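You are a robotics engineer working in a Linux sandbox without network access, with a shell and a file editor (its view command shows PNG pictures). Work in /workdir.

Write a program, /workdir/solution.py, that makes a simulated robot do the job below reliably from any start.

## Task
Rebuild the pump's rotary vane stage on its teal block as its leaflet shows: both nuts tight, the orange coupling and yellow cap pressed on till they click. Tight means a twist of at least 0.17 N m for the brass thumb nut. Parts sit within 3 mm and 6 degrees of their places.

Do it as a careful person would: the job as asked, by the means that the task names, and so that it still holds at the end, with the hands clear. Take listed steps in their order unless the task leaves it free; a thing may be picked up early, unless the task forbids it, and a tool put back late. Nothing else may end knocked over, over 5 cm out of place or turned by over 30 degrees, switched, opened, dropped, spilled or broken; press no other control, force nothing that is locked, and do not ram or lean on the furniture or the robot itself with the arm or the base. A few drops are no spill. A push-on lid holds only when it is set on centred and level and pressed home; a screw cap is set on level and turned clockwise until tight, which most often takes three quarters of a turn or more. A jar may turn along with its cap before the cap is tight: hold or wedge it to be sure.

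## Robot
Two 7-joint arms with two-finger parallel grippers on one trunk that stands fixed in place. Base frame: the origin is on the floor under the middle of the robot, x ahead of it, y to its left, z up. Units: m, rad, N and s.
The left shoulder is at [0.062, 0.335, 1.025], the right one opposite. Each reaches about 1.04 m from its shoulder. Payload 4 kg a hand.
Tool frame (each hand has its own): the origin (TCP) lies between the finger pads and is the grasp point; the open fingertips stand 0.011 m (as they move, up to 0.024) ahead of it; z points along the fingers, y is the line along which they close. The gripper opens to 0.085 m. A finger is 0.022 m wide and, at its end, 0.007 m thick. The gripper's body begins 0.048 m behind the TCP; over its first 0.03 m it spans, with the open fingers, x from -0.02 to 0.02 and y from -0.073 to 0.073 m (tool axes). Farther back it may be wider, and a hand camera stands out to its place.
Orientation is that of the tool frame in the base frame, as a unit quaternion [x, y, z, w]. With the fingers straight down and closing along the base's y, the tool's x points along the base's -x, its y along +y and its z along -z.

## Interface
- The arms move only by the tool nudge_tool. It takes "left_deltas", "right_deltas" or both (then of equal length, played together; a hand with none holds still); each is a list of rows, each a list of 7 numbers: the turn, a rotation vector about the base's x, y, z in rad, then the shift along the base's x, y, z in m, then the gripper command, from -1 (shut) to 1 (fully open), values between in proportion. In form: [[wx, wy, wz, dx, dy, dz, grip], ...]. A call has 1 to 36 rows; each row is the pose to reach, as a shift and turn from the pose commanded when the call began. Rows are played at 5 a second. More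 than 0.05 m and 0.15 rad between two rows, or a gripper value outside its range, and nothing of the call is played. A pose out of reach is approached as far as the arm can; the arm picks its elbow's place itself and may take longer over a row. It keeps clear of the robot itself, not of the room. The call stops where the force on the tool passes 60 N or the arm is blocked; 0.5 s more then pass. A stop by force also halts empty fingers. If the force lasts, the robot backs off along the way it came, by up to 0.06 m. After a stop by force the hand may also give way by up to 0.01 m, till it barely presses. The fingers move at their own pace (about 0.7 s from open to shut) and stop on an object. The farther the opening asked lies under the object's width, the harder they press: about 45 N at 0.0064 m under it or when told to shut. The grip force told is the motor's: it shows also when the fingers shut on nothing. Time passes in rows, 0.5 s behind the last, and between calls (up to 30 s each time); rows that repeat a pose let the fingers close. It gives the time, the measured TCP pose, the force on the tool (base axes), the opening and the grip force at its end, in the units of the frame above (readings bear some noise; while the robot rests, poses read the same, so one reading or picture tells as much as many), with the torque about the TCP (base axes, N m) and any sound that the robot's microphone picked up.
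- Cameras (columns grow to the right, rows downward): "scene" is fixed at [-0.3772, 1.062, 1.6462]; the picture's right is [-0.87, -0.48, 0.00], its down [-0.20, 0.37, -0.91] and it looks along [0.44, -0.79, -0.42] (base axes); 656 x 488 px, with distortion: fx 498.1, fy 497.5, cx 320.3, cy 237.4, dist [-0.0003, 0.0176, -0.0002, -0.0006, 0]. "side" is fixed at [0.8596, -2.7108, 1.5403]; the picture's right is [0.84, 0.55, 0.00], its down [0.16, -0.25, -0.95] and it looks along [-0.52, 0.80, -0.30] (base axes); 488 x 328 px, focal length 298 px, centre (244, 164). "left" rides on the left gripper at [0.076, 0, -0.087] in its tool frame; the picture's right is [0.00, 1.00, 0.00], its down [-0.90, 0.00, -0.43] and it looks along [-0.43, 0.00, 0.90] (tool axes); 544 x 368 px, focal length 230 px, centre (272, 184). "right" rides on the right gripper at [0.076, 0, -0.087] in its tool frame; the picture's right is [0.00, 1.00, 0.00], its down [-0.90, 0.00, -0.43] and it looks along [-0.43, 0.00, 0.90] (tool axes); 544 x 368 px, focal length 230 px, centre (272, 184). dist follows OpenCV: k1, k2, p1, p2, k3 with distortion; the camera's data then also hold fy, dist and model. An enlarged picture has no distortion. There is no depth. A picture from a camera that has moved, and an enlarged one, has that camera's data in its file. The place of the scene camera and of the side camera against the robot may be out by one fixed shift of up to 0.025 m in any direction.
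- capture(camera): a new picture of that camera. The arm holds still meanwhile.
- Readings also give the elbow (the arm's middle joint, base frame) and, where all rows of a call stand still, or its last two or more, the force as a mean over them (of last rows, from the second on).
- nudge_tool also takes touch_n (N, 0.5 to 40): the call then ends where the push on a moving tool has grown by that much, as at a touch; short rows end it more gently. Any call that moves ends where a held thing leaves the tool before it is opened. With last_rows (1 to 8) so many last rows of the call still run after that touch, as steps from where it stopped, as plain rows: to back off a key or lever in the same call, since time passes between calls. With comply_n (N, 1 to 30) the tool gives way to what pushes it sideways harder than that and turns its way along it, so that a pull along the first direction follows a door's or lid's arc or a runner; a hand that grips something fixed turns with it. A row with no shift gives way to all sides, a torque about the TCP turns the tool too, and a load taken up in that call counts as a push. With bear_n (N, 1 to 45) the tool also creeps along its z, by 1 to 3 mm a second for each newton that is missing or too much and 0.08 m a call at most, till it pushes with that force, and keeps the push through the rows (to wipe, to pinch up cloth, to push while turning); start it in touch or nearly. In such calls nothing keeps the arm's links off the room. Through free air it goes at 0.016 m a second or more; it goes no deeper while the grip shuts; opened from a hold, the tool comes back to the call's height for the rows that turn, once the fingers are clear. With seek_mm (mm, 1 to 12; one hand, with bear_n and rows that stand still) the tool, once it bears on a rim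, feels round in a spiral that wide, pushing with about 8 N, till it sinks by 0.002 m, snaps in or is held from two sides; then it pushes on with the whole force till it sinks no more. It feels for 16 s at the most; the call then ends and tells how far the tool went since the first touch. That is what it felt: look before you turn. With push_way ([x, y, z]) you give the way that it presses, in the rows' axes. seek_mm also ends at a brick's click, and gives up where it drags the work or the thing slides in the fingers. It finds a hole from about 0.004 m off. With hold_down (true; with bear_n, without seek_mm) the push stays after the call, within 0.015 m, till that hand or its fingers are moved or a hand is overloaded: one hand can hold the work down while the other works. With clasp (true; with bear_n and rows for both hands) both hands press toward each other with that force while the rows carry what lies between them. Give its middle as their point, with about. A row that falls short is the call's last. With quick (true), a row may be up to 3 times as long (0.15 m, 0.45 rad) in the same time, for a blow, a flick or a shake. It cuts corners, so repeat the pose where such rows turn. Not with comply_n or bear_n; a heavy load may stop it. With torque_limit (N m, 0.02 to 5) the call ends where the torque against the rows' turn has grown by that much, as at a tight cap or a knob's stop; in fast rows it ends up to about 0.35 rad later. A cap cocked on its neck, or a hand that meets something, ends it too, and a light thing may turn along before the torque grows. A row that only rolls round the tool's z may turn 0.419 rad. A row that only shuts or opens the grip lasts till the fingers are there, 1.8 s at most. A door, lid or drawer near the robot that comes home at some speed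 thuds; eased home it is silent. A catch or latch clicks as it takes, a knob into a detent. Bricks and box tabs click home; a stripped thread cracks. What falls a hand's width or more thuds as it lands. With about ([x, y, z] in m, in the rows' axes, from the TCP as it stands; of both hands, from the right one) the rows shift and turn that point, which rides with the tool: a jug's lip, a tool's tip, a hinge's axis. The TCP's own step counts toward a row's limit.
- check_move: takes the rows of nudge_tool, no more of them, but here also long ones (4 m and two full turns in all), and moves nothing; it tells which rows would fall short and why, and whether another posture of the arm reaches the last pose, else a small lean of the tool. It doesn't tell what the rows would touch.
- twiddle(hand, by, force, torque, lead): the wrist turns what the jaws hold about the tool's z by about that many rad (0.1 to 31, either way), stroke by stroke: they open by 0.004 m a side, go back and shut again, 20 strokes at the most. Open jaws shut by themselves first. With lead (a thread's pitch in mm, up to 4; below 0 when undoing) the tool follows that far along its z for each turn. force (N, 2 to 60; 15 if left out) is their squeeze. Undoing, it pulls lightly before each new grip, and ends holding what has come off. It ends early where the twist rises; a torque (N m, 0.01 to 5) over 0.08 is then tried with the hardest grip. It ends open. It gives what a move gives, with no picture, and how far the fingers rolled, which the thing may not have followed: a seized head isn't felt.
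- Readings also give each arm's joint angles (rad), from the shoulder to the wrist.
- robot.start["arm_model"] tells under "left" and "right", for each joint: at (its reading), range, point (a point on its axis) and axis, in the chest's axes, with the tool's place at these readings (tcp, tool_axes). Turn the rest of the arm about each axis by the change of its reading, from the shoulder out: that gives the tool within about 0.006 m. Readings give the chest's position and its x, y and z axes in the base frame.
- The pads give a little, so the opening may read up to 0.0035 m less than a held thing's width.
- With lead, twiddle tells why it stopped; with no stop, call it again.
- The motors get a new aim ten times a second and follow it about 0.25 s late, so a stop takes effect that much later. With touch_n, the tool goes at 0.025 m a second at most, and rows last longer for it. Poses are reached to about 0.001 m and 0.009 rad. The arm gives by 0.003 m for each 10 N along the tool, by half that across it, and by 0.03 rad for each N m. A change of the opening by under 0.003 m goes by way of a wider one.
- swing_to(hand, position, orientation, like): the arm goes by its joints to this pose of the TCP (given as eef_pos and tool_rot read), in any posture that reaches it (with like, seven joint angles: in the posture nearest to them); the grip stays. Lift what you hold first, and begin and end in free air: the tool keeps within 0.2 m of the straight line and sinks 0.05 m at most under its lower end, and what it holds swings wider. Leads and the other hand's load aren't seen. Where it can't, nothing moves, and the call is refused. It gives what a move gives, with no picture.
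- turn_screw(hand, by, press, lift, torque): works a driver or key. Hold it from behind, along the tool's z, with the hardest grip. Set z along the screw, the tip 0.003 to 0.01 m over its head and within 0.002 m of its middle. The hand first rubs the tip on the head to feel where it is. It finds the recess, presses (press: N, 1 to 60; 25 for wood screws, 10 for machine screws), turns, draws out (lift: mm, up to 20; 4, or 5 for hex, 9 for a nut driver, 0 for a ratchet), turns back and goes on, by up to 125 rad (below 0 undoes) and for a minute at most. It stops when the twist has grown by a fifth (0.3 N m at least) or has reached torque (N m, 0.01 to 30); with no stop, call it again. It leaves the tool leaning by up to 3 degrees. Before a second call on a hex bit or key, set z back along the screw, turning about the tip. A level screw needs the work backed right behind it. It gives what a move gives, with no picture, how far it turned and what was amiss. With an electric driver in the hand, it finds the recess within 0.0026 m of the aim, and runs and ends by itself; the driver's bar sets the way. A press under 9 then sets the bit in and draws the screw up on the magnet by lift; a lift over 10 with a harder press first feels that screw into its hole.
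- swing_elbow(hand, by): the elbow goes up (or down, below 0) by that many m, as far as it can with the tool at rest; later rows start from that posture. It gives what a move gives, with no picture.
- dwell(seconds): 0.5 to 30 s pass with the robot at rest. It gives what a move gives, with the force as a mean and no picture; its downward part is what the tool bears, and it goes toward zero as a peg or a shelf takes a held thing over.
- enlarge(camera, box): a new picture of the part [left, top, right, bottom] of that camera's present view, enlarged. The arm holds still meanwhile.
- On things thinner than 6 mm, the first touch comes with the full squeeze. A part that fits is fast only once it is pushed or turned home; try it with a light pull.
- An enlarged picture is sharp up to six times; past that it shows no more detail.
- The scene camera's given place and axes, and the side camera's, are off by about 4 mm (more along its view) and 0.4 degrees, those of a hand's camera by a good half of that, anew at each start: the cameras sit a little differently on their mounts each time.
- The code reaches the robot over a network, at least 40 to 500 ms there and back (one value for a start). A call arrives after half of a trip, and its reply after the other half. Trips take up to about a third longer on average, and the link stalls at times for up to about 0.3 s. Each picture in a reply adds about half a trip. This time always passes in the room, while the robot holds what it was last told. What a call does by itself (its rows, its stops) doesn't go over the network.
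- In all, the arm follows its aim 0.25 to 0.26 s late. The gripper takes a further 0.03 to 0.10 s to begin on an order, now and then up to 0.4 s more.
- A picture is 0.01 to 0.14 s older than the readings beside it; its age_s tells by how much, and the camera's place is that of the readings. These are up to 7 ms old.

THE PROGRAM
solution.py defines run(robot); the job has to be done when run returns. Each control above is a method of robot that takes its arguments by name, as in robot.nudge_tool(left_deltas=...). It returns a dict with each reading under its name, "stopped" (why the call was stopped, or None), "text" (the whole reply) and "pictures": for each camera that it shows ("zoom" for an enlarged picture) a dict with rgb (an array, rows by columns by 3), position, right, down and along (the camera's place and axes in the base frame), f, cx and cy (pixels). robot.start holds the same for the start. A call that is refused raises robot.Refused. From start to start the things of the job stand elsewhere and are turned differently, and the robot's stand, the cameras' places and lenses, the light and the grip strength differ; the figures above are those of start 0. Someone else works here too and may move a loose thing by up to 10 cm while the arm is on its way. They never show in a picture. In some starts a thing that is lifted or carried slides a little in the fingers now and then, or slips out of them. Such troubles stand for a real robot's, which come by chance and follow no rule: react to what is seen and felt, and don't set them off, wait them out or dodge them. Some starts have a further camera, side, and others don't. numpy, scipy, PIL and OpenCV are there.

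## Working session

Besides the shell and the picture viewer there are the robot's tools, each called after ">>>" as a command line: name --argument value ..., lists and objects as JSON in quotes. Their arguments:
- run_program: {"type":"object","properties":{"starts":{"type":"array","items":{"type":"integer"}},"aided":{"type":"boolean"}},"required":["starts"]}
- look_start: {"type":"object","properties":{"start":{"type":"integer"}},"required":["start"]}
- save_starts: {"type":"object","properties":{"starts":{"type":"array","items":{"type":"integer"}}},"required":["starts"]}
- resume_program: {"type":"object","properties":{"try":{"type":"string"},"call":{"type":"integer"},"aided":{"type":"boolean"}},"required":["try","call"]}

Start 0 reads:
t: 0.0
left_eef_pos: [0.5138, 0.3594, 1.0253]
left_tool_rot: [0.0, 1.0, 0.0, 0.0]
left_contact_force: [0.9, 1.3, -0.4]
left_torque: [0.01, -0.02, 0.01]
left_width: 0.085
left_gripper_force: 0.1
left_joint angles: [0.342, 0.398, 0.607, 1.485, -0.23, 1.33, -2.857]
left_elbow: [0.2216, 0.2806, 1.412]
right_eef_pos: [0.4472, -0.1057, 1.0521]
right_tool_rot: [0.0, 1.0, 0.0, 0.0]
right_contact_force: [0.2, 0.2, 0.1]
right_torque: [0.02, 0.0, 0.0]
right_width: 0.0848
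right_gripper_force: 0.0
right_joint angles: [0.164, 0.387, -0.534, 1.414, 0.197, 1.393, 2.44]
right_elbow: [0.2157, -0.3141, 1.4162]
chest position: [0.0001, 0.0001, 1.0249]
chest axes: [[1.0, 0.0, 0.0], [0.0, 1.0, 0.0], [0.0, 0.0, 1.0]]
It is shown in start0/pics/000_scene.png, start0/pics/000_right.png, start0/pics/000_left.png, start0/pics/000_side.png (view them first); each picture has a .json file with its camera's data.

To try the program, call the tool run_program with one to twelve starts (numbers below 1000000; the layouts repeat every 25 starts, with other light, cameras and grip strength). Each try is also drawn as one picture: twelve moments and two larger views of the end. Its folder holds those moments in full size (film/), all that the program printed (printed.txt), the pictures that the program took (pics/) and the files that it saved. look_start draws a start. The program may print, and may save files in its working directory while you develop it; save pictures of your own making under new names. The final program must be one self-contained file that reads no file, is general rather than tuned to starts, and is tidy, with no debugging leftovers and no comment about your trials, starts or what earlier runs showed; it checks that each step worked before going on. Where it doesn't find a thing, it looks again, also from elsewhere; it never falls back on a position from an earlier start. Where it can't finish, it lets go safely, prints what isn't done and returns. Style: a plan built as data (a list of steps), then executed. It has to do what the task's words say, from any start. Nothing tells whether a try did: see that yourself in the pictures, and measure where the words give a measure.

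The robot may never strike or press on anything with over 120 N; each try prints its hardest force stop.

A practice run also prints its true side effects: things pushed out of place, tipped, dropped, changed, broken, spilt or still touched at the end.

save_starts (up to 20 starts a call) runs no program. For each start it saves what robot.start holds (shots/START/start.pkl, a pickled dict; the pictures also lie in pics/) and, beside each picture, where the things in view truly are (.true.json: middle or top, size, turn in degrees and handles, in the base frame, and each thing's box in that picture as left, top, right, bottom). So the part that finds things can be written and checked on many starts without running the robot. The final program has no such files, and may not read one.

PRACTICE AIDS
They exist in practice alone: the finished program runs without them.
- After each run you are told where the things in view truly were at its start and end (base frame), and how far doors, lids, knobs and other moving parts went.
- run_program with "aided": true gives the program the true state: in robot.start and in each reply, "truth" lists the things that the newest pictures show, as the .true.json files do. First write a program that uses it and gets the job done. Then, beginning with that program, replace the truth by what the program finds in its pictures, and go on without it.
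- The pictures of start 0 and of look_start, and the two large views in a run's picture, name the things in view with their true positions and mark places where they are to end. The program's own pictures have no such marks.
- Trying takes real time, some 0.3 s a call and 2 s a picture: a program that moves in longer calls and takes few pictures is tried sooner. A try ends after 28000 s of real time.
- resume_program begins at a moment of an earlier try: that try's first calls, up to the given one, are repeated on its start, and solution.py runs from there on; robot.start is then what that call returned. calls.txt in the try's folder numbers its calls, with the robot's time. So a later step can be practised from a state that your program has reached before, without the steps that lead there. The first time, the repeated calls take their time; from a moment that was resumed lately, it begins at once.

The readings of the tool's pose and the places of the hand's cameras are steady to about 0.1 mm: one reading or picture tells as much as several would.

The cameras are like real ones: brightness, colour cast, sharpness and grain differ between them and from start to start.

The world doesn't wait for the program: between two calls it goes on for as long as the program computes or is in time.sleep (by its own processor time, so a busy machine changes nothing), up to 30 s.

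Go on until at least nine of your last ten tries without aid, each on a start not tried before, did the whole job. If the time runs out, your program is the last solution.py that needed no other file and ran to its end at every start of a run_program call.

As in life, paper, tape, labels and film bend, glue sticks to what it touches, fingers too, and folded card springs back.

```bash
cd /workdir; ls -laR . | head -50; cat start0/pics/*.json; nproc; free -g; python3 -c "import cv2, numpy, scipy; print(cv2.__version__, numpy.__version__, scipy.__version__)"; python3 --version
```

```text
.:
total 16
drwxr-xr-x  4 agent agent 4096 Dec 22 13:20 .
drwxr-xr-x 22 root  root  4096 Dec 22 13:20 ..
drwxr-xr-x  2 agent agent 4096 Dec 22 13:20 pics
drwxr-xr-x  3 agent agent 4096 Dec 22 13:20 start0

./pics:
total 8
drwxr-xr-x 2 agent agent 4096 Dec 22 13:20 .
drwxr-xr-x 4 agent agent 4096 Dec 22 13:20 ..

./start0:
total 12
drwxr-xr-x 3 agent agent 4096 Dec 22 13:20 .
drwxr-xr-x 4 agent agent 4096 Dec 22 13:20 ..
drwxr-xr-x 2 agent agent 4096 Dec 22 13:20 pics

./start0/pics:
total 1224
drwxr-xr-x 2 agent agent   4096 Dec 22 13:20 .
drwxr-xr-x 3 agent agent   4096 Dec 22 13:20 ..
-rw-r--r-- 1 agent agent    194 Jan  1  1970 000_left.json
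-rw-r--r-- 1 agent agent 286860 Jan  1  1970 000_left.png
-rw-r--r-- 1 agent agent    196 Jan  1  1970 000_right.json
-rw-r--r-- 1 agent agent 277223 Jan  1  1970 000_right.png
-rw-r--r-- 1 agent agent    277 Jan  1  1970 000_scene.json
-rw-r--r-- 1 agent agent 422713 Jan  1  1970 000_scene.png
-rw-r--r-- 1 agent agent    197 Jan  1  1970 000_side.json
-rw-r--r-- 1 agent agent 231497 Jan  1  1970 000_side.png
{"position": [0.4383, 0.3596, 1.1121], "right": [-0.0005, 1.0, 0.0002], "down": [0.9025, 0.0003, 0.4306], "along": [0.4306, 0.0003, -0.9025], "f": 229.6, "cx": 272.0, "cy": 184.0, "age_s": 0.04}{"position": [0.3723, -0.1067, 1.1388], "right": [-0.0004, 1.0, 0.0003], "down": [0.9026, 0.0001, 0.4306], "along": [0.4306, 0.0004, -0.9026], "f": 229.6, "cx": 272.0, "cy": 184.0, "age_s": 0.028}{"position": [-0.3772, 1.062, 1.6462], "right": [-0.8749, -0.4844, 0.0], "down": [-0.2026, 0.3659, -0.9084], "along": [0.44, -0.7947, -0.4182], "f": 498.1, "cx": 320.3, "cy": 237.4, "fy": 497.5, "dist": [-0.0003, 0.0176, -0.0002, -0.0006, 0], "model": "radial", "age_s": 0.114}{"position": [0.8596, -2.7108, 1.5403], "right": [0.8377, 0.5461, 0.0], "down": [0.1639, -0.2514, -0.9539], "along": [-0.521, 0.7991, -0.3001], "f": 298.2, "cx": 244.0, "cy": 164.0, "age_s": 0.122}2
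               total        used        free      shared  buff/cache   available
Mem:               3           0           3           0           0           3
Swap:              0           0           0
4.12.0 2.3.5 1.16.1
Python 3.13.15
```

View /workdir/start0/pics/000_scene.png

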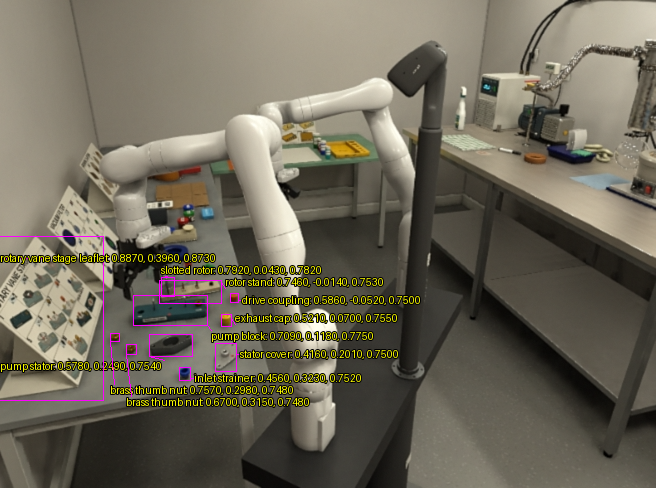

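View /workdir/start0/pics/000_right.png

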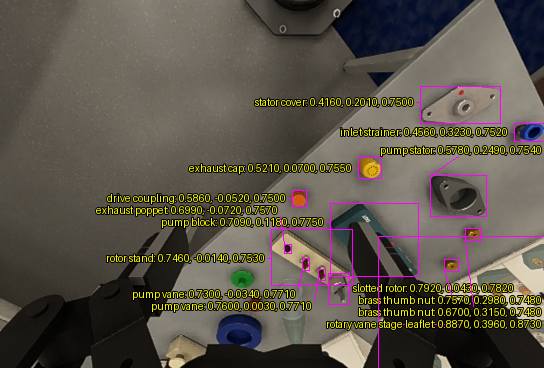

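View /workdir/start0/pics/000_left.png

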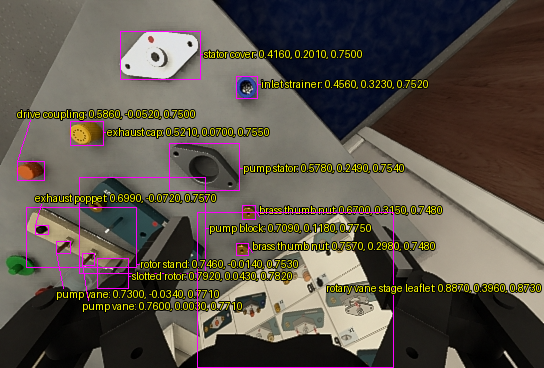

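View /workdir/start0/pics/000_side.png

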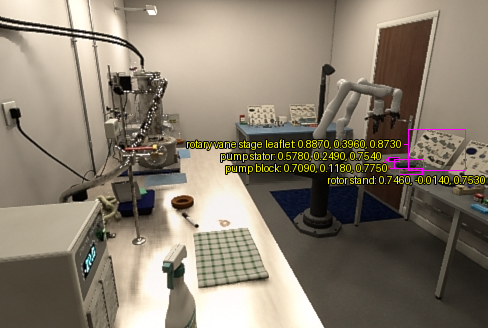

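>>> save_starts --starts '[0,1,2,3,4,5,6,7,8,9,10,11,12]'

```text
shots/0: start.pkl, pics/000_scene.true.json, pics/000_right.true.json, pics/000_left.true.json, pics/000_side.true.json
shots/1: start.pkl, pics/000_scene.true.json, pics/000_right.true.json, pics/000_left.true.json, pics/000_side.true.json
shots/2: start.pkl, pics/000_scene.true.json, pics/000_right.true.json, pics/000_left.true.json, pics/000_side.true.json
shots/3: start.pkl, pics/000_scene.true.json, pics/000_right.true.json, pics/000_left.true.json, pics/000_side.true.json
shots/4: start.pkl, pics/000_scene.true.json, pics/000_right.true.json, pics/000_left.true.json, pics/000_side.true.json
shots/5: start.pkl, pics/000_scene.true.json, pics/000_right.true.json, pics/000_left.true.json, pics/000_side.true.json
shots/6: start.pkl, pics/000_scene.true.json, pics/000_right.true.json, pics/000_left.true.json, pics/000_side.true.json
shots/7: start.pkl, pics/000_scene.true.json, pics/000_right.true.json, pics/000_left.true.json, pics/000_side.true.json
shots/8: start.pkl, pics/000_scene.true.json, pics/000_right.true.json, pics/000_left.true.json, pics/000_side.true.json
shots/9: start.pkl, pics/000_scene.true.json, pics/000_right.true.json, pics/000_left.true.json, pics/000_side.true.json
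shots/10: start.pkl, pics/000_scene.true.json, pics/000_right.true.json, pics/000_left.true.json, pics/000_side.true.json
shots/11: start.pkl, pics/000_scene.true.json, pics/000_right.true.json, pics/000_left.true.json, pics/000_side.true.json
shots/12: start.pkl, pics/000_scene.true.json, pics/000_right.true.json, pics/000_left.true.json, pics/000_side.true.json
```

>>> save_starts --starts '[13,14,15,16,17,18,19,20,21,22,23,24]'

```text
shots/13: start.pkl, pics/000_scene.true.json, pics/000_right.true.json, pics/000_left.true.json, pics/000_side.true.json
shots/14: start.pkl, pics/000_scene.true.json, pics/000_right.true.json, pics/000_left.true.json, pics/000_side.true.json
shots/15: start.pkl, pics/000_scene.true.json, pics/000_right.true.json, pics/000_left.true.json, pics/000_side.true.json
shots/16: start.pkl, pics/000_scene.true.json, pics/000_right.true.json, pics/000_left.true.json, pics/000_side.true.json
shots/17: start.pkl, pics/000_scene.true.json, pics/000_right.true.json, pics/000_left.true.json, pics/000_side.true.json
shots/18: start.pkl, pics/000_scene.true.json, pics/000_right.true.json, pics/000_left.true.json, pics/000_side.true.json
shots/19: start.pkl, pics/000_scene.true.json, pics/000_right.true.json, pics/000_left.true.json, pics/000_side.true.json
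shots/20: start.pkl, pics/000_scene.true.json, pics/000_right.true.json, pics/000_left.true.json, pics/000_side.true.json
shots/21: start.pkl, pics/000_scene.true.json, pics/000_right.true.json, pics/000_left.true.json, pics/000_side.true.json
shots/22: start.pkl, pics/000_scene.true.json, pics/000_right.true.json, pics/000_left.true.json, pics/000_side.true.json
shots/23: start.pkl, pics/000_scene.true.json, pics/000_right.true.json, pics/000_left.true.json, pics/000_side.true.json
shots/24: start.pkl, pics/000_scene.true.json, pics/000_right.true.json, pics/000_left.true.json, pics/000_side.true.json
```

```bash
cd /workdir; ls -R shots/0; python3 -c "
import json,pickle
for c in ['left','scene']:
    d=json.load(open(f'shots/0/pics/000_{c}.true.json'))
    print(type(d))
    for x in (d if isinstance(d,list) else d.items()): print(x)
s=pickle.load(open('shots/0/start.pkl','rb'))
for k,v in s.items():
    if k!='pictures': print(k,v)
print({k:{a:(b if a!='rgb' else b.shape) for a,b in v.items()} for k,v in s['pictures'].items()})
"
```

```text
shots/0:
pics
start.pkl

shots/0/pics:
000_left.json
000_left.png
000_left.true.json
000_right.json
000_right.png
000_right.true.json
000_scene.json
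000_scene.png
000_scene.true.json
000_side.json
000_side.png
000_side.true.json
<class 'dict'>
('time_s', 0.0)
('things', [{'name': 'pump block', 'centre': [0.709, 0.118, 0.775], 'size': [0.224, 0.08, 0.069], 'yaw': -139.0, 'tilt': 0, 'foot_top_z': [0.74, 0.809], 'box': [79, 177, 205, 273]}, {'name': 'pump stator', 'centre': [0.578, 0.249, 0.754], 'size': [0.118, 0.058, 0.028], 'yaw': 57.0, 'tilt': 0, 'foot_top_z': [0.74, 0.768], 'box': [169, 143, 239, 190]}, {'name': 'slotted rotor', 'centre': [0.792, 0.043, 0.782], 'size': [0.039, 0.04, 0.072], 'yaw': -39.0, 'tilt': 0, 'foot_top_z': [0.746, 0.818], 'box': [97, 258, 128, 288]}, {'name': 'pump vane', 'centre': [0.73, -0.034, 0.771], 'size': [0.013, 0.005, 0.027], 'yaw': -39.0, 'tilt': 0, 'foot_top_z': [0.758, 0.785], 'box': [56, 241, 70, 253]}, {'name': 'pump vane', 'centre': [0.76, 0.003, 0.771], 'size': [0.013, 0.005, 0.027], 'yaw': -39.0, 'tilt': 0, 'foot_top_z': [0.758, 0.785], 'box': [82, 253, 94, 265]}, {'name': 'stator cover', 'centre': [0.416, 0.201, 0.75], 'size': [0.118, 0.058, 0.02], 'yaw': -74.0, 'tilt': 0, 'foot_top_z': [0.74, 0.76], 'box': [120, 31, 200, 79]}, {'name': 'inlet strainer', 'centre': [0.456, 0.323, 0.752], 'size': [0.028, 0.028, 0.025], 'yaw': 111.0, 'tilt': 0, 'foot_top_z': [0.74, 0.765], 'box': [236, 76, 257, 98]}, {'name': 'exhaust poppet', 'centre': [0.699, -0.072, 0.757], 'size': [0.015, 0.015, 0.021], 'yaw': -39.0, 'tilt': 0, 'foot_top_z': [0.747, 0.768], 'box': [35, 225, 48, 234]}, {'name': 'brass thumb nut', 'centre': [0.757, 0.298, 0.748], 'size': [0.024, 0.024, 0.016], 'yaw': 121.0, 'tilt': 0, 'foot_top_z': [0.74, 0.756], 'box': [236, 243, 248, 255]}, {'name': 'brass thumb nut', 'centre': [0.67, 0.315, 0.748], 'size': [0.024, 0.024, 0.016], 'yaw': 58.0, 'tilt': 0, 'foot_top_z': [0.74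, 0.756], 'box': [242, 205, 255, 219]}, {'name': 'drive coupling', 'centre': [0.586, -0.052, 0.75], 'size': [0.026, 0.026, 0.02], 'yaw': 88.0, 'tilt': 0, 'foot_top_z': [0.74, 0.76], 'box': [17, 161, 44, 180]}, {'name': 'exhaust cap', 'centre': [0.521, 0.07, 0.755], 'size': [0.03, 0.03, 0.03], 'yaw': -154.0, 'tilt': 0, 'foot_top_z': [0.74, 0.77], 'box': [70, 121, 103, 145]}, {'name': 'rotary vane stage leaflet', 'centre': [0.887, 0.396, 0.873], 'size': [0.42, 0.193, 0.265], 'yaw': -48.0, 'tilt': 0, 'foot_top_z': [0.74, 1.005], 'box': [197, 212, 393, 367]}, {'name': 'rotor stand', 'centre': [0.746, -0.014, 0.753], 'size': [0.052, 0.2, 0.026], 'yaw': -39.0, 'tilt': 0, 'foot_top_z': [0.74, 0.766], 'box': [26, 207, 136, 267]}])
<class 'dict'>
('time_s', 0.0)
('things', [{'name': 'pump block', 'centre': [0.709, 0.118, 0.775], 'size': [0.224, 0.08, 0.069], 'yaw': -139.0, 'tilt': 0, 'foot_top_z': [0.74, 0.809], 'box': [133, 295, 207, 325]}, {'name': 'pump stator', 'centre': [0.578, 0.249, 0.754], 'size': [0.118, 0.058, 0.028], 'yaw': 57.0, 'tilt': 0, 'foot_top_z': [0.74, 0.768], 'box': [149, 334, 192, 356]}, {'name': 'slotted rotor', 'centre': [0.792, 0.043, 0.782], 'size': [0.039, 0.04, 0.072], 'yaw': -39.0, 'tilt': 0, 'foot_top_z': [0.746, 0.818], 'box': [161, 277, 174, 296]}, {'name': 'pump vane', 'centre': [0.73, -0.034, 0.771], 'size': [0.013, 0.005, 0.027], 'yaw': -39.0, 'tilt': 0, 'foot_top_z': [0.758, 0.785]}, {'name': 'pump vane', 'centre': [0.76, 0.003, 0.771], 'size': [0.013, 0.005, 0.027], 'yaw': -39.0, 'tilt': 0, 'foot_top_z': [0.758, 0.785]}, {'name': 'stator cover', 'centre': [0.416, 0.201, 0.75], 'size': [0.118, 0.058, 0.02], 'yaw': -74.0, 'tilt': 0, 'foot_top_z': [0.74, 0.76], 'box': [215, 343, 236, 371]}, {'name': 'inlet strainer', 'centre': [0.456, 0.323, 0.752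], 'size': [0.028, 0.028, 0.025], 'yaw': 111.0, 'tilt': 0, 'foot_top_z': [0.74, 0.765], 'box': [179, 367, 190, 380]}, {'name': 'exhaust poppet', 'centre': [0.699, -0.072, 0.757], 'size': [0.015, 0.015, 0.021], 'yaw': -39.0, 'tilt': 0, 'foot_top_z': [0.747, 0.768]}, {'name': 'brass thumb nut', 'centre': [0.757, 0.298, 0.748], 'size': [0.024, 0.024, 0.016], 'yaw': 121.0, 'tilt': 0, 'foot_top_z': [0.74, 0.756], 'box': [110, 333, 119, 341]}, {'name': 'brass thumb nut', 'centre': [0.67, 0.315, 0.748], 'size': [0.024, 0.024, 0.016], 'yaw': 58.0, 'tilt': 0, 'foot_top_z': [0.74, 0.756], 'box': [126, 344, 136, 354]}, {'name': 'drive coupling', 'centre': [0.586, -0.052, 0.75], 'size': [0.026, 0.026, 0.02], 'yaw': 88.0, 'tilt': 0, 'foot_top_z': [0.74, 0.76], 'box': [230, 293, 238, 302]}, {'name': 'exhaust cap', 'centre': [0.521, 0.07, 0.755], 'size': [0.03, 0.03, 0.03], 'yaw': -154.0, 'tilt': 0, 'foot_top_z': [0.74, 0.77], 'box': [221, 314, 231, 326]}, {'name': 'rotary vane stage leaflet', 'centre': [0.887, 0.396, 0.873], 'size': [0.42, 0.193, 0.265], 'yaw': -48.0, 'tilt': 0, 'foot_top_z': [0.74, 1.005], 'box': [-15, 236, 103, 400]}, {'name': 'rotor stand', 'centre': [0.746, -0.014, 0.753], 'size': [0.052, 0.2, 0.026], 'yaw': -39.0, 'tilt': 0, 'foot_top_z': [0.74, 0.766], 'box': [159, 280, 221, 303]}])
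stopped None
text t: 0.0
left_eef_pos: [0.5138, 0.3594, 1.0253]
left_tool_rot: [0.0, 1.0, 0.0, 0.0]
left_contact_force: [0.9, 1.3, -0.4]
left_torque: [0.01, -0.02, 0.01]
left_width: 0.085
left_gripper_force: 0.1
left_joint angles: [0.342, 0.398, 0.607, 1.485, -0.23, 1.33, -2.857]
left_elbow: [0.2216, 0.2806, 1.412]
right_eef_pos: [0.4472, -0.1057, 1.0521]
right_tool_rot: [0.0, 1.0, 0.0, 0.0]
right_contact_force: [0.2, 0.2, 0.1]
right_torque: [0.02, 0.0, 0.0]
right_width: 0.0848
right_gripper_force: 0.0
right_joint angles: [0.164, 0.387, -0.534, 1.414, 0.197, 1.393, 2.44]
right_elbow: [0.2157, -0.3141, 1.4162]
chest position: [0.0001, 0.0001, 1.0249]
chest axes: [[1.0, 0.0, 0.0], [0.0, 1.0, 0.0], [0.0, 0.0, 1.0]]
t 0.0
left_eef_pos [0.5138, 0.3594, 1.0253]
left_tool_rot [0.0, 1.0, 0.0, 0.0]
left_contact_force [0.9, 1.3, -0.4]
left_torque [0.01, -0.02, 0.01]
left_width 0.085
left_gripper_force 0.1
left_joint angles [0.342, 0.398, 0.607, 1.485, -0.23, 1.33, -2.857]
left_elbow [0.2216, 0.2806, 1.412]
right_eef_pos [0.4472, -0.1057, 1.0521]
right_tool_rot [0.0, 1.0, 0.0, 0.0]
right_contact_force [0.2, 0.2, 0.1]
right_torque [0.02, 0.0, 0.0]
right_width 0.0848
right_gripper_force 0.0
right_joint angles [0.164, 0.387, -0.534, 1.414, 0.197, 1.393, 2.44]
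right_elbow [0.2157, -0.3141, 1.4162]
chest position [0.0001, 0.0001, 1.0249]
chest axes [[1.0, 0.0, 0.0], [0.0, 1.0, 0.0], [0.0, 0.0, 1.0]]
arm_model {'left': {'at': [0.34208, 0.39846, 0.60825, 1.4851, -0.23021, 1.32977, -2.85745], 'range': [[-3.05433, 3.05433], [-2.19911, 2.19911], [-3.05433, 3.05433], [0.03491, 2.53073], [-3.05433, 3.05433], [-2.04204, 2.04204], [-3.05433, 3.05433]], 'point': [[0.06, 0.33, -0.1284], [0.0618, 0.3351, 0.0], [0.1408, 0.3137, 0.1939], [0.2191, 0.2802, 0.3864], [0.4149, 0.331, 0.3353], [0.5136, 0.3596, 0.31], [0.5137, 0.3595, 0.1426]], 'axis': [[0.0, 0.0, -1.0], [0.3355, 0.942, 0.0], [0.3655, -0.1302, 0.9217], [-0.2208, 0.9498, 0.2217], [0.9322, 0.2723, -0.2384], [-0.2804, 0.9599, 0.0001], [0.0003, 0.0002, -1.0]], 'slides': [False, False, False, False, False, False, False], 'tcp': [0.5138, 0.3595, 0.0005], 'tool_axes': [[-1.0, -0.0001, -0.0003], [-0.0001, 1.0, 0.0002], [0.0003, 0.0002, -1.0]]}, 'right': {'at': [0.16424, 0.38781, -0.53494, 1.41337, 0.19687, 1.3933, 2.44032], 'range': [[-3.05433, 3.05433], [-2.19911, 2.19911], [-3.05433, 3.05433], [0.03491, 2.53073], [-3.05433, 3.05433], [-2.04204, 2.04204], [-3.05433, 3.05433]], 'point': [[0.06, -0.33, -0.1284], [0.0609, -0.3353, 0.0], [0.1404, -0.3286, 0.1948], [0.215, -0.3106, 0.3907], [0.3679, -0.1734, 0.3553], [0.4475, -0.106, 0.3366], [0.4474, -0.1058, 0.1691]], 'axis': [[0.0, 0.0, 1.0], [-0.1636, 0.9865, 0.0], [-0.3731, -0.0619, -0.9257], [-0.6063, 0.7715, 0.1928], [-0.7521, -0.635, 0.1761], [-0.6451, 0.7641, 0.0002], [-0.0002, -0.0004, 1.0]], 'slides': [False, False, False, False, False, False, False], 'tcp': [0.4475, -0.1057, 0.0271], 'tool_axes': [[-1.0, 0.0001, -0.0002], [0.0001, 1.0, 0.0004], [0.0002, 0.0004, -1.0]]}}
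{'scene': {'position': array([-0.3772,  1.062 ,  1.6462]), 'right': array([-0.8749, -0.4844,  0.    ]), 'down': array([-0.2026,  0.3659, -0.9084]), 'along': array([ 0.44  , -0.7947, -0.4182]), 'f': 498.1, 'cx': 320.3, 'cy': 237.4, 'fy': 497.5, 'dist': array([-0.0003,  0.0176, -0.0002, -0.0006,  0.    ]), 'model': 'radial', 'age_s': 0.114, 'rgb': (488, 656, 3)}, 'right': {'position': array([ 0.3723, -0.1067,  1.1388]), 'right': array([-4.e-04,  1.e+00,  3.e-04]), 'down': array([9.026e-01, 1.000e-04, 4.306e-01]), 'along': array([ 4.306e-01,  4.000e-04, -9.026e-01]), 'f': 229.6, 'cx': 272.0, 'cy': 184.0, 'age_s': 0.028, 'rgb': (368, 544, 3)}, 'left': {'position': array([0.4383, 0.3596, 1.1121]), 'right': array([-5.e-04,  1.e+00,  2.e-04]), 'down': array([9.025e-01, 3.000e-04, 4.306e-01]), 'along': array([ 4.306e-01,  3.000e-04, -9.025e-01]), 'f': 229.6, 'cx': 272.0, 'cy': 184.0, 'age_s': 0.04, 'rgb': (368, 544, 3)}, 'side': {'position': array([ 0.8596, -2.7108,  1.5403]), 'right': array([0.8377, 0.5461, 0.    ]), 'down': array([ 0.1639, -0.2514, -0.9539]), 'along': array([-0.521 ,  0.7991, -0.3001]), 'f': 298.2, 'cx': 244.0, 'cy': 164.0, 'age_s': 0.122, 'rgb': (328, 488, 3)}}
```

```bash
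cd /workdir; mkdir -p dev; cat > dev/lay.py <<'E'
import json,pickle,glob,numpy as np,cv2
def things(s):
    T={}
    for f in glob.glob(f'/workdir/shots/{s}/pics/*.true.json'):
        for t in json.load(open(f))['things']:
            T[(t['name'],tuple(t['centre']))]=t
    return list(T.values())
if __name__=='__main__':
  for s in range(25):
    st=pickle.load(open(f'shots/{s}/start.pkl','rb'))
    print('==',s,st['left_eef_pos'],st['right_eef_pos'],st['left_tool_rot'],st['chest position'],list(st['pictures']),st['pictures']['left']['f'],st['pictures']['left']['rgb'].shape)
    print('   '+'; '.join(f"{t['name'].split()[-1]} {t['centre'][0]:.2f},{t['centre'][1]:.2f},{t['foot_top_z'][0]:.3f} {t['yaw']:.0f}" for t in sorted(things(s),key=lambda t:t['name'])))
E
python3 dev/lay.py
```

```text
== 0 [0.5138, 0.3594, 1.0253] [0.4472, -0.1057, 1.0521] [0.0, 1.0, 0.0, 0.0] [0.0001, 0.0001, 1.0249] ['scene', 'right', 'left', 'side'] 229.6 (368, 544, 3)
   nut 0.76,0.30,0.740 121; nut 0.67,0.32,0.740 58; coupling 0.59,-0.05,0.740 88; cap 0.52,0.07,0.740 -154; poppet 0.70,-0.07,0.747 -39; strainer 0.46,0.32,0.740 111; block 0.71,0.12,0.740 -139; stator 0.58,0.25,0.740 57; vane 0.73,-0.03,0.758 -39; vane 0.76,0.00,0.758 -39; leaflet 0.89,0.40,0.740 -48; stand 0.75,-0.01,0.740 -39; rotor 0.79,0.04,0.746 -39; cover 0.42,0.20,0.740 -74
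== 1 [0.5124, 0.3248, 0.9985] [0.5198, -0.1588, 0.9833] [0.0, 1.0, 0.0, 0.0] [0.0001, 0.0, 1.0247] ['scene', 'right', 'left', 'side'] 229.6 (368, 544, 3)
   nut 0.68,0.14,0.740 -82; nut 0.59,0.20,0.740 57; coupling 0.42,-0.09,0.740 161; cap 0.48,-0.05,0.740 39; poppet 0.64,-0.15,0.747 -48; cup 0.77,-0.20,0.740 -45; lid 0.73,-0.32,0.740 -45; strainer 0.73,0.12,0.740 -163; block 0.59,0.03,0.740 -51; stator 0.46,0.21,0.740 -26; vane 0.68,-0.12,0.758 -48; vane 0.71,-0.09,0.758 -48; leaflet 0.80,0.26,0.740 -47; stand 0.69,-0.10,0.740 -48; rotor 0.75,-0.05,0.746 -48; cover 0.37,0.04,0.740 -68
== 2 [0.4474, 0.3091, 1.0547] [0.4553, -0.0652, 1.0282] [0.0, 1.0, 0.0, 0.001] [-0.0, -0.0, 1.0248] ['scene', 'right', 'left', 'side'] 229.6 (368, 544, 3)
   nut 0.32,0.08,0.740 67; nut 0.54,0.03,0.740 -36; coupling 0.66,0.22,0.740 61; cap 0.41,-0.04,0.740 -158; poppet 0.68,0.02,0.747 -55; cup 0.77,-0.13,0.740 -45; lid 0.73,-0.24,0.740 -45; strainer 0.53,0.32,0.740 -32; block 0.56,0.16,0.740 -50; stator 0.45,0.06,0.740 -118; vane 0.72,0.04,0.758 -55; vane 0.76,0.07,0.758 -55; leaflet 0.81,0.32,0.740 -48; stand 0.74,0.06,0.740 -55; rotor 0.80,0.10,0.746 -55; cover 0.51,-0.07,0.740 -155
== 3 [0.4768, 0.4951, 1.0887] [0.4578, -0.0457, 1.004] [0.0, 1.0, 0.0, 0.001] [-0.0001, 0.0, 1.0246] ['scene', 'right', 'left', 'side'] 229.6 (368, 544, 3)
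   nut 0.53,0.11,0.740 -106; nut 0.43,0.14,0.740 60; coupling 0.71,0.30,0.740 10; cap 0.48,0.21,0.740 -49; poppet 0.67,0.05,0.747 -58; cup 0.80,-0.03,0.740 -45; lid 0.77,-0.14,0.740 -45; strainer 0.41,0.36,0.740 141; block 0.60,0.22,0.740 -45; stator 0.49,0.39,0.740 150; vane 0.71,0.07,0.758 -58; vane 0.75,0.10,0.758 -58; stand 0.73,0.09,0.740 -58; rotor 0.79,0.13,0.746 -58; cover 0.35,0.22,0.740 54
== 4 [0.4769, 0.2607, 1.078] [0.5044, -0.2029, 1.0459] [0.0, 1.0, 0.0, 0.0] [-0.0, 0.0001, 1.0247] ['scene', 'right', 'left', 'side'] 229.6 (368, 544, 3)
   nut 0.46,0.05,0.740 47; nut 0.55,-0.09,0.740 135; coupling 0.73,0.06,0.740 153; cap 0.53,-0.17,0.740 -95; poppet 0.70,-0.10,0.747 -61; cup 0.77,-0.20,0.740 -45; lid 0.73,-0.32,0.740 -45; strainer 0.34,0.12,0.740 -82; block 0.60,0.04,0.740 -42; stator 0.60,0.19,0.740 131; vane 0.74,-0.08,0.758 -61; vane 0.79,-0.05,0.758 -61; leaflet 0.82,0.22,0.740 -47; stand 0.77,-0.06,0.740 -61; rotor 0.83,-0.03,0.746 -61; cover 0.43,0.20,0.740 -139
== 5 [0.5341, -0.1, 1.0016] [0.4304, -0.4559, 1.0664] [-0.001, 1.0, 0.0, 0.0] [0.0001, -0.0, 1.0247] ['scene', 'right', 'left', 'side'] 229.6 (368, 544, 3)
   nut 0.42,-0.12,0.740 95; nut 0.41,-0.05,0.740 -110; coupling 0.28,-0.21,0.740 -64; cap 0.41,-0.25,0.740 144; poppet 0.47,-0.47,0.747 -104; cup 0.45,-0.58,0.740 -90; strainer 0.34,-0.25,0.740 -41; block 0.54,-0.28,0.740 -63; stator 0.52,-0.05,0.740 -35; vane 0.52,-0.48,0.758 -104; vane 0.56,-0.49,0.758 -104; leaflet 0.80,-0.27,0.740 -87; stand 0.54,-0.49,0.740 -104; flask 0.54,-0.65,0.740 60; rotor 0.61,-0.51,0.746 -104; cover 0.33,-0.41,0.740 -19
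== 6 [0.4799, 0.4038, 0.9997] [0.5322, -0.1106, 1.0067] [0.0, 1.0, 0.0, 0.001] [0.0001, -0.0, 1.0247] ['scene', 'right', 'left', 'side'] 229.6 (368, 544, 3)
   nut 0.32,0.25,0.740 -77; nut 0.50,0.03,0.740 -166; coupling 0.56,0.00,0.740 44; cap 0.46,-0.02,0.740 68; poppet 0.68,0.04,0.747 -61; cup 0.77,-0.06,0.740 -45; lid 0.73,-0.17,0.740 -45; strainer 0.46,0.34,0.740 137; block 0.62,0.17,0.740 -125; stator 0.53,0.28,0.740 123; vane 0.72,0.07,0.758 -61; vane 0.76,0.09,0.758 -61; leaflet 0.76,0.41,0.740 -52; bung 0.81,-0.14,0.740 -45; rotor 0.81,0.12,0.746 -61; cover 0.42,0.21,0.740 34
== 7 [0.5087, 0.3669, 1.0388] [0.4533, -0.0779, 1.0663] [0.0, 1.0, 0.0, 0.001] [-0.0001, -0.0001, 1.0248] ['scene', 'right', 'left', 'side'] 229.6 (368, 544, 3)
   nut 0.56,-0.01,0.740 -47; nut 0.35,0.23,0.740 -78; coupling 0.75,0.07,0.740 -119; cap 0.28,0.14,0.740 171; poppet 0.54,-0.14,0.747 -46; cup 0.77,-0.13,0.740 -45; strainer 0.55,0.07,0.740 -141; block 0.61,0.18,0.740 -42; stator 0.51,0.34,0.740 37; vane 0.58,-0.10,0.758 -46; vane 0.61,-0.07,0.758 -46; leaflet 0.81,0.31,0.740 -43; stand 0.60,-0.08,0.740 -46; rotor 0.65,-0.03,0.746 -46; cover 0.45,0.01,0.740 -57
== 8 [0.4647, 0.397, 1.051] [0.4504, -0.093, 1.0487] [0.0, 1.0, 0.0, 0.0] [0.0, 0.0001, 1.0248] ['scene', 'right', 'left', 'side'] 229.6 (368, 544, 3)
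   nut 0.47,0.20,0.740 -135; nut 0.38,0.08,0.740 177; coupling 0.81,0.04,0.740 148; cap 0.44,0.06,0.740 -154; poppet 0.61,-0.01,0.747 -52; cup 0.77,-0.06,0.740 -45; lid 0.73,-0.17,0.740 -45; strainer 0.57,0.10,0.740 17; block 0.60,0.22,0.740 -31; stator 0.51,0.40,0.740 -128; vane 0.65,0.02,0.758 -52; vane 0.69,0.05,0.758 -52; leaflet 0.83,0.37,0.740 -42; stand 0.67,0.04,0.740 -52; rotor 0.73,0.09,0.746 -52; cover 0.34,0.21,0.740 -109
== 9 [0.4786, 0.2575, 1.0147] [0.5189, -0.1614, 1.0068] [0.0, 1.0, 0.0, 0.0] [0.0002, 0.0, 1.0248] ['scene', 'right', 'left', 'side'] 229.6 (368, 544, 3)
   nut 0.49,-0.03,0.740 -103; nut 0.76,0.11,0.740 -93; coupling 0.48,-0.09,0.740 90; cap 0.72,0.06,0.740 39; poppet 0.61,-0.13,0.747 -76; cup 0.80,-0.17,0.740 -45; lid 0.77,-0.28,0.740 -45; strainer 0.66,0.13,0.740 12; block 0.58,0.09,0.740 138; stator 0.59,0.22,0.740 133; vane 0.66,-0.12,0.758 -76; vane 0.71,-0.11,0.758 -76; leaflet 0.80,0.31,0.740 -43; stand 0.68,-0.11,0.740 -76; rotor 0.76,-0.09,0.746 -76; cover 0.38,0.08,0.740 88
== 10 [0.4577, 0.293, 1.0308] [0.4312, -0.1592, 1.0712] [0.0, 1.0, 0.0, 0.0] [-0.0, 0.0002, 1.0246] ['scene', 'right', 'left', 'side'] 229.6 (368, 544, 3)
   nut 0.48,0.15,0.740 -110; nut 0.45,0.07,0.740 -94; coupling 0.84,0.13,0.740 110; cap 0.58,0.05,0.740 52; poppet 0.67,-0.06,0.747 -66; strainer 0.59,-0.13,0.740 38; block 0.64,0.17,0.740 -16; stator 0.56,0.34,0.740 -144; vane 0.71,-0.04,0.758 -66; vane 0.76,-0.02,0.758 -66; rotor 0.80,0.00,0.746 -66; cover 0.54,0.00,0.740 139
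== 11 [0.5112, 0.3628, 1.0294] [0.4471, -0.1068, 1.0766] [0.0, 1.0, 0.0, 0.0] [-0.0, 0.0001, 1.0251] ['scene', 'right', 'left', 'side'] 229.6 (368, 544, 3)
   nut 0.52,0.02,0.740 -81; nut 0.38,0.09,0.740 111; coupling 0.50,-0.04,0.740 -127; cap 0.62,-0.13,0.740 -2; poppet 0.68,0.02,0.747 -41; cup 0.77,-0.06,0.740 -45; lid 0.73,-0.17,0.740 -45; strainer 0.41,0.14,0.740 156; block 0.63,0.21,0.740 -86; stator 0.48,0.39,0.740 83; vane 0.71,0.06,0.758 -41; vane 0.74,0.09,0.758 -41; leaflet 0.76,0.41,0.740 -48; rotor 0.78,0.13,0.746 -41; cover 0.35,0.24,0.740 16
== 12 [0.5359, -0.0904, 1.0022] [0.4271, -0.6, 1.006] [0.0, 1.0, 0.0, 0.0] [0.0001, -0.0, 1.0249] ['scene', 'right', 'left', 'side'] 229.6 (368, 544, 3)
   nut 0.59,-0.17,0.740 -35; nut 0.35,-0.24,0.740 -158; cap 0.38,-0.17,0.740 132; poppet 0.48,-0.45,0.747 -75; ring 0.47,-0.74,0.740 -90; cup 0.45,-0.54,0.740 -90; lid 0.34,-0.59,0.740 -90; strainer 0.28,-0.30,0.740 119; block 0.49,-0.24,0.740 -89; stator 0.51,-0.04,0.740 -50; vane 0.52,-0.43,0.758 -75; vane 0.57,-0.42,0.758 -75; bung 0.42,-0.62,0.740 -90; flask 0.54,-0.60,0.740 60; rotor 0.62,-0.41,0.746 -75; cover 0.38,-0.06,0.740 116
== 13 [0.4686, 0.2751, 1.0318] [0.4365, -0.1446, 1.0829] [0.0, 1.0, 0.0, 0.0] [0.0, 0.0002, 1.0247] ['scene', 'right', 'left', 'side'] 229.6 (368, 544, 3)
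   nut 0.53,0.05,0.740 -92; nut 0.82,0.01,0.740 31; coupling 0.42,0.28,0.740 -146; cap 0.44,0.11,0.740 -117; poppet 0.63,0.03,0.747 -46; lid 0.73,-0.17,0.740 -45; strainer 0.48,0.08,0.740 29; block 0.58,0.20,0.740 -93; stator 0.50,0.40,0.740 109; leaflet 0.75,0.42,0.740 -49; stand 0.68,0.08,0.740 -46; rotor 0.74,0.14,0.746 -46; cover 0.34,0.23,0.740 -16
== 14 [0.5372, -0.08, 0.9954] [0.4379, -0.5518, 1.0551] [-0.001, 1.0, 0.0, 0.001] [0.0001, 0.0, 1.0247] ['scene', 'right', 'left', 'side'] 229.6 (368, 544, 3)
   nut 0.49,-0.30,0.740 109; nut 0.68,-0.21,0.740 27; coupling 0.42,-0.35,0.740 -113; cap 0.66,-0.36,0.740 -83; poppet 0.51,-0.44,0.747 -93; cup 0.50,-0.54,0.740 -90; lid 0.40,-0.59,0.740 -90; strainer 0.34,-0.28,0.740 -165; block 0.59,-0.22,0.740 87; stator 0.63,-0.02,0.740 -5; vane 0.56,-0.44,0.758 -93; vane 0.61,-0.44,0.758 -93; bung 0.47,-0.62,0.740 -90; flask 0.59,-0.60,0.740 60; rotor 0.66,-0.44,0.746 -93; cover 0.41,-0.18,0.740 166
== 15 [0.4263, 0.1726, 1.0771] [0.4859, -0.2434, 0.9942] [0.0, 1.0, 0.0, 0.001] [0.0001, -0.0001, 1.0248] ['scene', 'right', 'left', 'side'] 229.6 (368, 544, 3)
   nut 0.76,0.02,0.740 -61; nut 0.41,0.17,0.740 167; coupling 0.66,-0.07,0.740 13; cap 0.53,-0.10,0.740 -26; poppet 0.68,-0.15,0.747 -42; cup 0.77,-0.20,0.740 -45; lid 0.73,-0.32,0.740 -45; strainer 0.61,-0.25,0.740 24; block 0.55,0.11,0.740 20; stator 0.49,0.26,0.740 64; vane 0.71,-0.11,0.758 -42; vane 0.75,-0.08,0.758 -42; stand 0.73,-0.10,0.740 -42; bung 0.81,-0.29,0.740 -45; rotor 0.78,-0.04,0.746 -42; cover 0.41,0.01,0.740 -42
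== 16 [0.5239, 0.4114, 1.0065] [0.4511, -0.09, 1.0697] [0.0, 1.0, 0.0, 0.0] [0.0001, 0.0003, 1.0248] ['scene', 'right', 'left', 'side'] 229.6 (368, 544, 3)
   nut 0.49,0.05,0.740 22; nut 0.33,0.29,0.740 -28; coupling 0.43,0.03,0.740 -55; cap 0.70,0.21,0.740 -88; poppet 0.65,-0.03,0.747 -53; cup 0.77,-0.06,0.740 -45; lid 0.73,-0.17,0.740 -45; strainer 0.52,-0.03,0.740 137; block 0.51,0.21,0.740 145; stator 0.61,0.29,0.740 133; vane 0.69,0.00,0.758 -53; vane 0.72,0.03,0.758 -53; leaflet 0.77,0.42,0.740 -43; stand 0.71,0.02,0.740 -53; rotor 0.77,0.06,0.746 -53; cover 0.35,0.15,0.740 -54
== 17 [0.4534, -0.0763, 1.0924] [0.1635, -0.6568, 1.0857] [0.0, 1.0, 0.0, 0.0] [-0.0, -0.0, 1.0249] ['scene', 'right', 'left', 'side'] 229.6 (368, 544, 3)
   nut 0.37,-0.12,0.740 159; nut 0.28,-0.27,0.740 -111; coupling 0.28,-0.49,0.740 -134; cap 0.37,-0.21,0.740 -101; poppet 0.49,-0.49,0.747 -74; cup 0.45,-0.58,0.740 -90; lid 0.34,-0.64,0.740 -90; strainer 0.37,-0.46,0.740 -66; block 0.50,-0.25,0.740 -97; stator 0.61,-0.23,0.740 99; vane 0.53,-0.48,0.758 -74; vane 0.58,-0.47,0.758 -74; bung 0.42,-0.68,0.740 -90; rotor 0.63,-0.45,0.746 -74; cover 0.57,-0.06,0.740 -151
== 18 [0.4856, 0.3964, 1.0342] [0.5233, -0.1458, 1.0224] [0.0, 1.0, 0.0, 0.001] [-0.0002, 0.0001, 1.0248] ['scene', 'right', 'left', 'side'] 229.6 (368, 544, 3)
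   nut 0.43,0.06,0.740 162; nut 0.57,0.32,0.740 -171; coupling 0.83,0.06,0.740 136; cap 0.68,-0.10,0.740 -104; poppet 0.64,0.03,0.747 -47; cup 0.77,-0.06,0.740 -45; lid 0.73,-0.17,0.740 -45; strainer 0.55,-0.03,0.740 28; block 0.63,0.16,0.740 -141; stator 0.51,0.26,0.740 154; vane 0.68,0.07,0.758 -47; vane 0.71,0.10,0.758 -47; leaflet 0.75,0.42,0.740 -43; bung 0.81,-0.14,0.740 -45; rotor 0.75,0.13,0.746 -47; cover 0.36,0.18,0.740 -53
== 19 [0.4538, -0.0741, 1.0837] [0.4684, -0.5224, 1.0758] [0.0, 1.0, 0.0, 0.0] [0.0002, -0.0, 1.0248] ['scene', 'right', 'left', 'side'] 229.6 (368, 544, 3)
   nut 0.34,-0.20,0.740 -27; nut 0.62,-0.34,0.740 155; coupling 0.60,-0.11,0.740 -25; cap 0.35,-0.32,0.740 -97; poppet 0.38,-0.45,0.747 -94; cup 0.45,-0.54,0.740 -90; strainer 0.36,0.02,0.740 75; block 0.47,-0.26,0.740 -93; stator 0.51,-0.05,0.740 -92; vane 0.42,-0.46,0.758 -94; vane 0.47,-0.46,0.758 -94; stand 0.45,-0.46,0.740 -94; bung 0.42,-0.62,0.740 -90; flask 0.54,-0.60,0.740 60; rotor 0.52,-0.46,0.746 -94; cover 0.36,-0.08,0.740 -104
== 20 [0.4743, 0.2651, 1.0558] [0.4291, -0.1649, 1.0648] [0.0, 1.0, 0.0, 0.0] [-0.0001, -0.0002, 1.0247] ['scene', 'right', 'left', 'side'] 229.6 (368, 544, 3)
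   nut 0.48,0.01,0.740 4; nut 0.55,0.01,0.740 152; coupling 0.67,0.20,0.740 101; cap 0.42,0.06,0.740 -122; poppet 0.68,-0.10,0.747 -36; cup 0.77,-0.13,0.740 -45; lid 0.73,-0.24,0.740 -45; strainer 0.60,0.22,0.740 -63; block 0.58,0.10,0.740 -43; stator 0.52,0.31,0.740 -27; vane 0.71,-0.06,0.758 -36; vane 0.74,-0.02,0.758 -36; leaflet 0.80,0.32,0.740 -48; stand 0.72,-0.04,0.740 -36; rotor 0.77,0.02,0.746 -36; cover 0.33,0.11,0.740 -12
== 21 [0.4308, 0.1603, 1.0562] [0.541, -0.2124, 0.9845] [0.0, 1.0, 0.0, 0.0] [-0.0001, -0.0, 1.0249] ['scene', 'right', 'left', 'side'] 229.6 (368, 544, 3)
   nut 0.51,-0.19,0.740 -98; nut 0.37,0.10,0.740 72; coupling 0.68,0.08,0.740 73; cap 0.76,0.01,0.740 26; poppet 0.67,-0.25,0.747 -42; cup 0.80,-0.24,0.740 -45; lid 0.77,-0.35,0.740 -45; strainer 0.57,0.24,0.740 133; block 0.62,-0.03,0.740 -70; stator 0.42,-0.04,0.740 133; vane 0.70,-0.22,0.758 -42; vane 0.73,-0.18,0.758 -42; stand 0.71,-0.20,0.740 -42; bung 0.84,-0.32,0.740 -45; rotor 0.77,-0.14,0.746 -42; cover 0.47,0.09,0.740 -119
== 22 [0.4912, 0.2323, 1.0605] [0.4329, -0.1552, 1.0659] [0.0, 1.0, 0.0, 0.0] [-0.0001, -0.0002, 1.0249] ['scene', 'right', 'left', 'side'] 229.6 (368, 544, 3)
   nut 0.50,0.14,0.740 176; nut 0.66,-0.19,0.740 121; coupling 0.63,-0.12,0.740 -31; cap 0.49,-0.08,0.740 116; poppet 0.73,-0.16,0.747 -55; strainer 0.50,0.22,0.740 132; block 0.64,-0.01,0.740 -44; stator 0.64,0.19,0.740 -47; vane 0.77,-0.14,0.758 -55; vane 0.81,-0.11,0.758 -55; leaflet 0.84,0.28,0.740 -43; rotor 0.85,-0.08,0.746 -55; cover 0.42,0.02,0.740 -110
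== 23 [0.416, 0.4691, 1.0897] [0.3745, -0.0346, 1.023] [0.0, 1.0, 0.0, 0.0] [-0.0, -0.0001, 1.0247] ['scene', 'right', 'left', 'side'] 229.6 (368, 544, 3)
   nut 0.66,0.27,0.740 -33; nut 0.51,0.45,0.740 127; coupling 0.59,0.36,0.740 120; cap 0.52,0.09,0.740 30; poppet 0.65,0.00,0.747 -51; strainer 0.43,0.25,0.740 -151; block 0.57,0.17,0.740 -48; stator 0.44,0.37,0.740 -132; vane 0.68,0.03,0.758 -51; vane 0.72,0.06,0.758 -51; leaflet 0.77,0.41,0.740 -49; stand 0.70,0.05,0.740 -51; rotor 0.76,0.10,0.746 -51; cover 0.37,0.17,0.740 58
== 24 [0.5013, 0.2098, 1.0267] [0.4968, -0.2211, 1.0418] [0.0, 1.0, 0.0, 0.0] [-0.0, 0.0, 1.0247] ['scene', 'right', 'left', 'side'] 229.6 (368, 544, 3)
   nut 0.36,0.02,0.740 -147; nut 0.59,-0.14,0.740 -92; coupling 0.62,0.03,0.740 -108; cap 0.33,0.08,0.740 141; cup 0.45,-0.23,0.740 -90; lid 0.34,-0.29,0.740 -90; strainer 0.40,0.15,0.740 -104; block 0.49,0.10,0.740 -87; stator 0.61,0.24,0.740 77; vane 0.38,-0.13,0.758 -94; vane 0.42,-0.13,0.758 -94; stand 0.40,-0.13,0.740 -94; bung 0.42,-0.33,0.740 -90; flask 0.54,-0.30,0.740 60; rotor 0.47,-0.14,0.746 -94; cover 0.33,0.25,0.740 45
```

```bash
cd /workdir; cat > dev/mont.py <<'E'
import sys,pickle,numpy as np,cv2
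rows=[]
for s in map(int,sys.argv[1:]):
    st=pickle.load(open(f'/workdir/shots/{s}/start.pkl','rb'))
    ims=[cv2.resize(st['pictures'][c]['rgb'],(544,368)) for c in ['scene','right','left']]
    rows.append(np.hstack(ims))
cv2.imwrite('/workdir/dev/m.png',np.vstack(rows)[:,:,::-1])
E
python3 dev/mont.py 1 5 17 24
```

```text
(no output)
```

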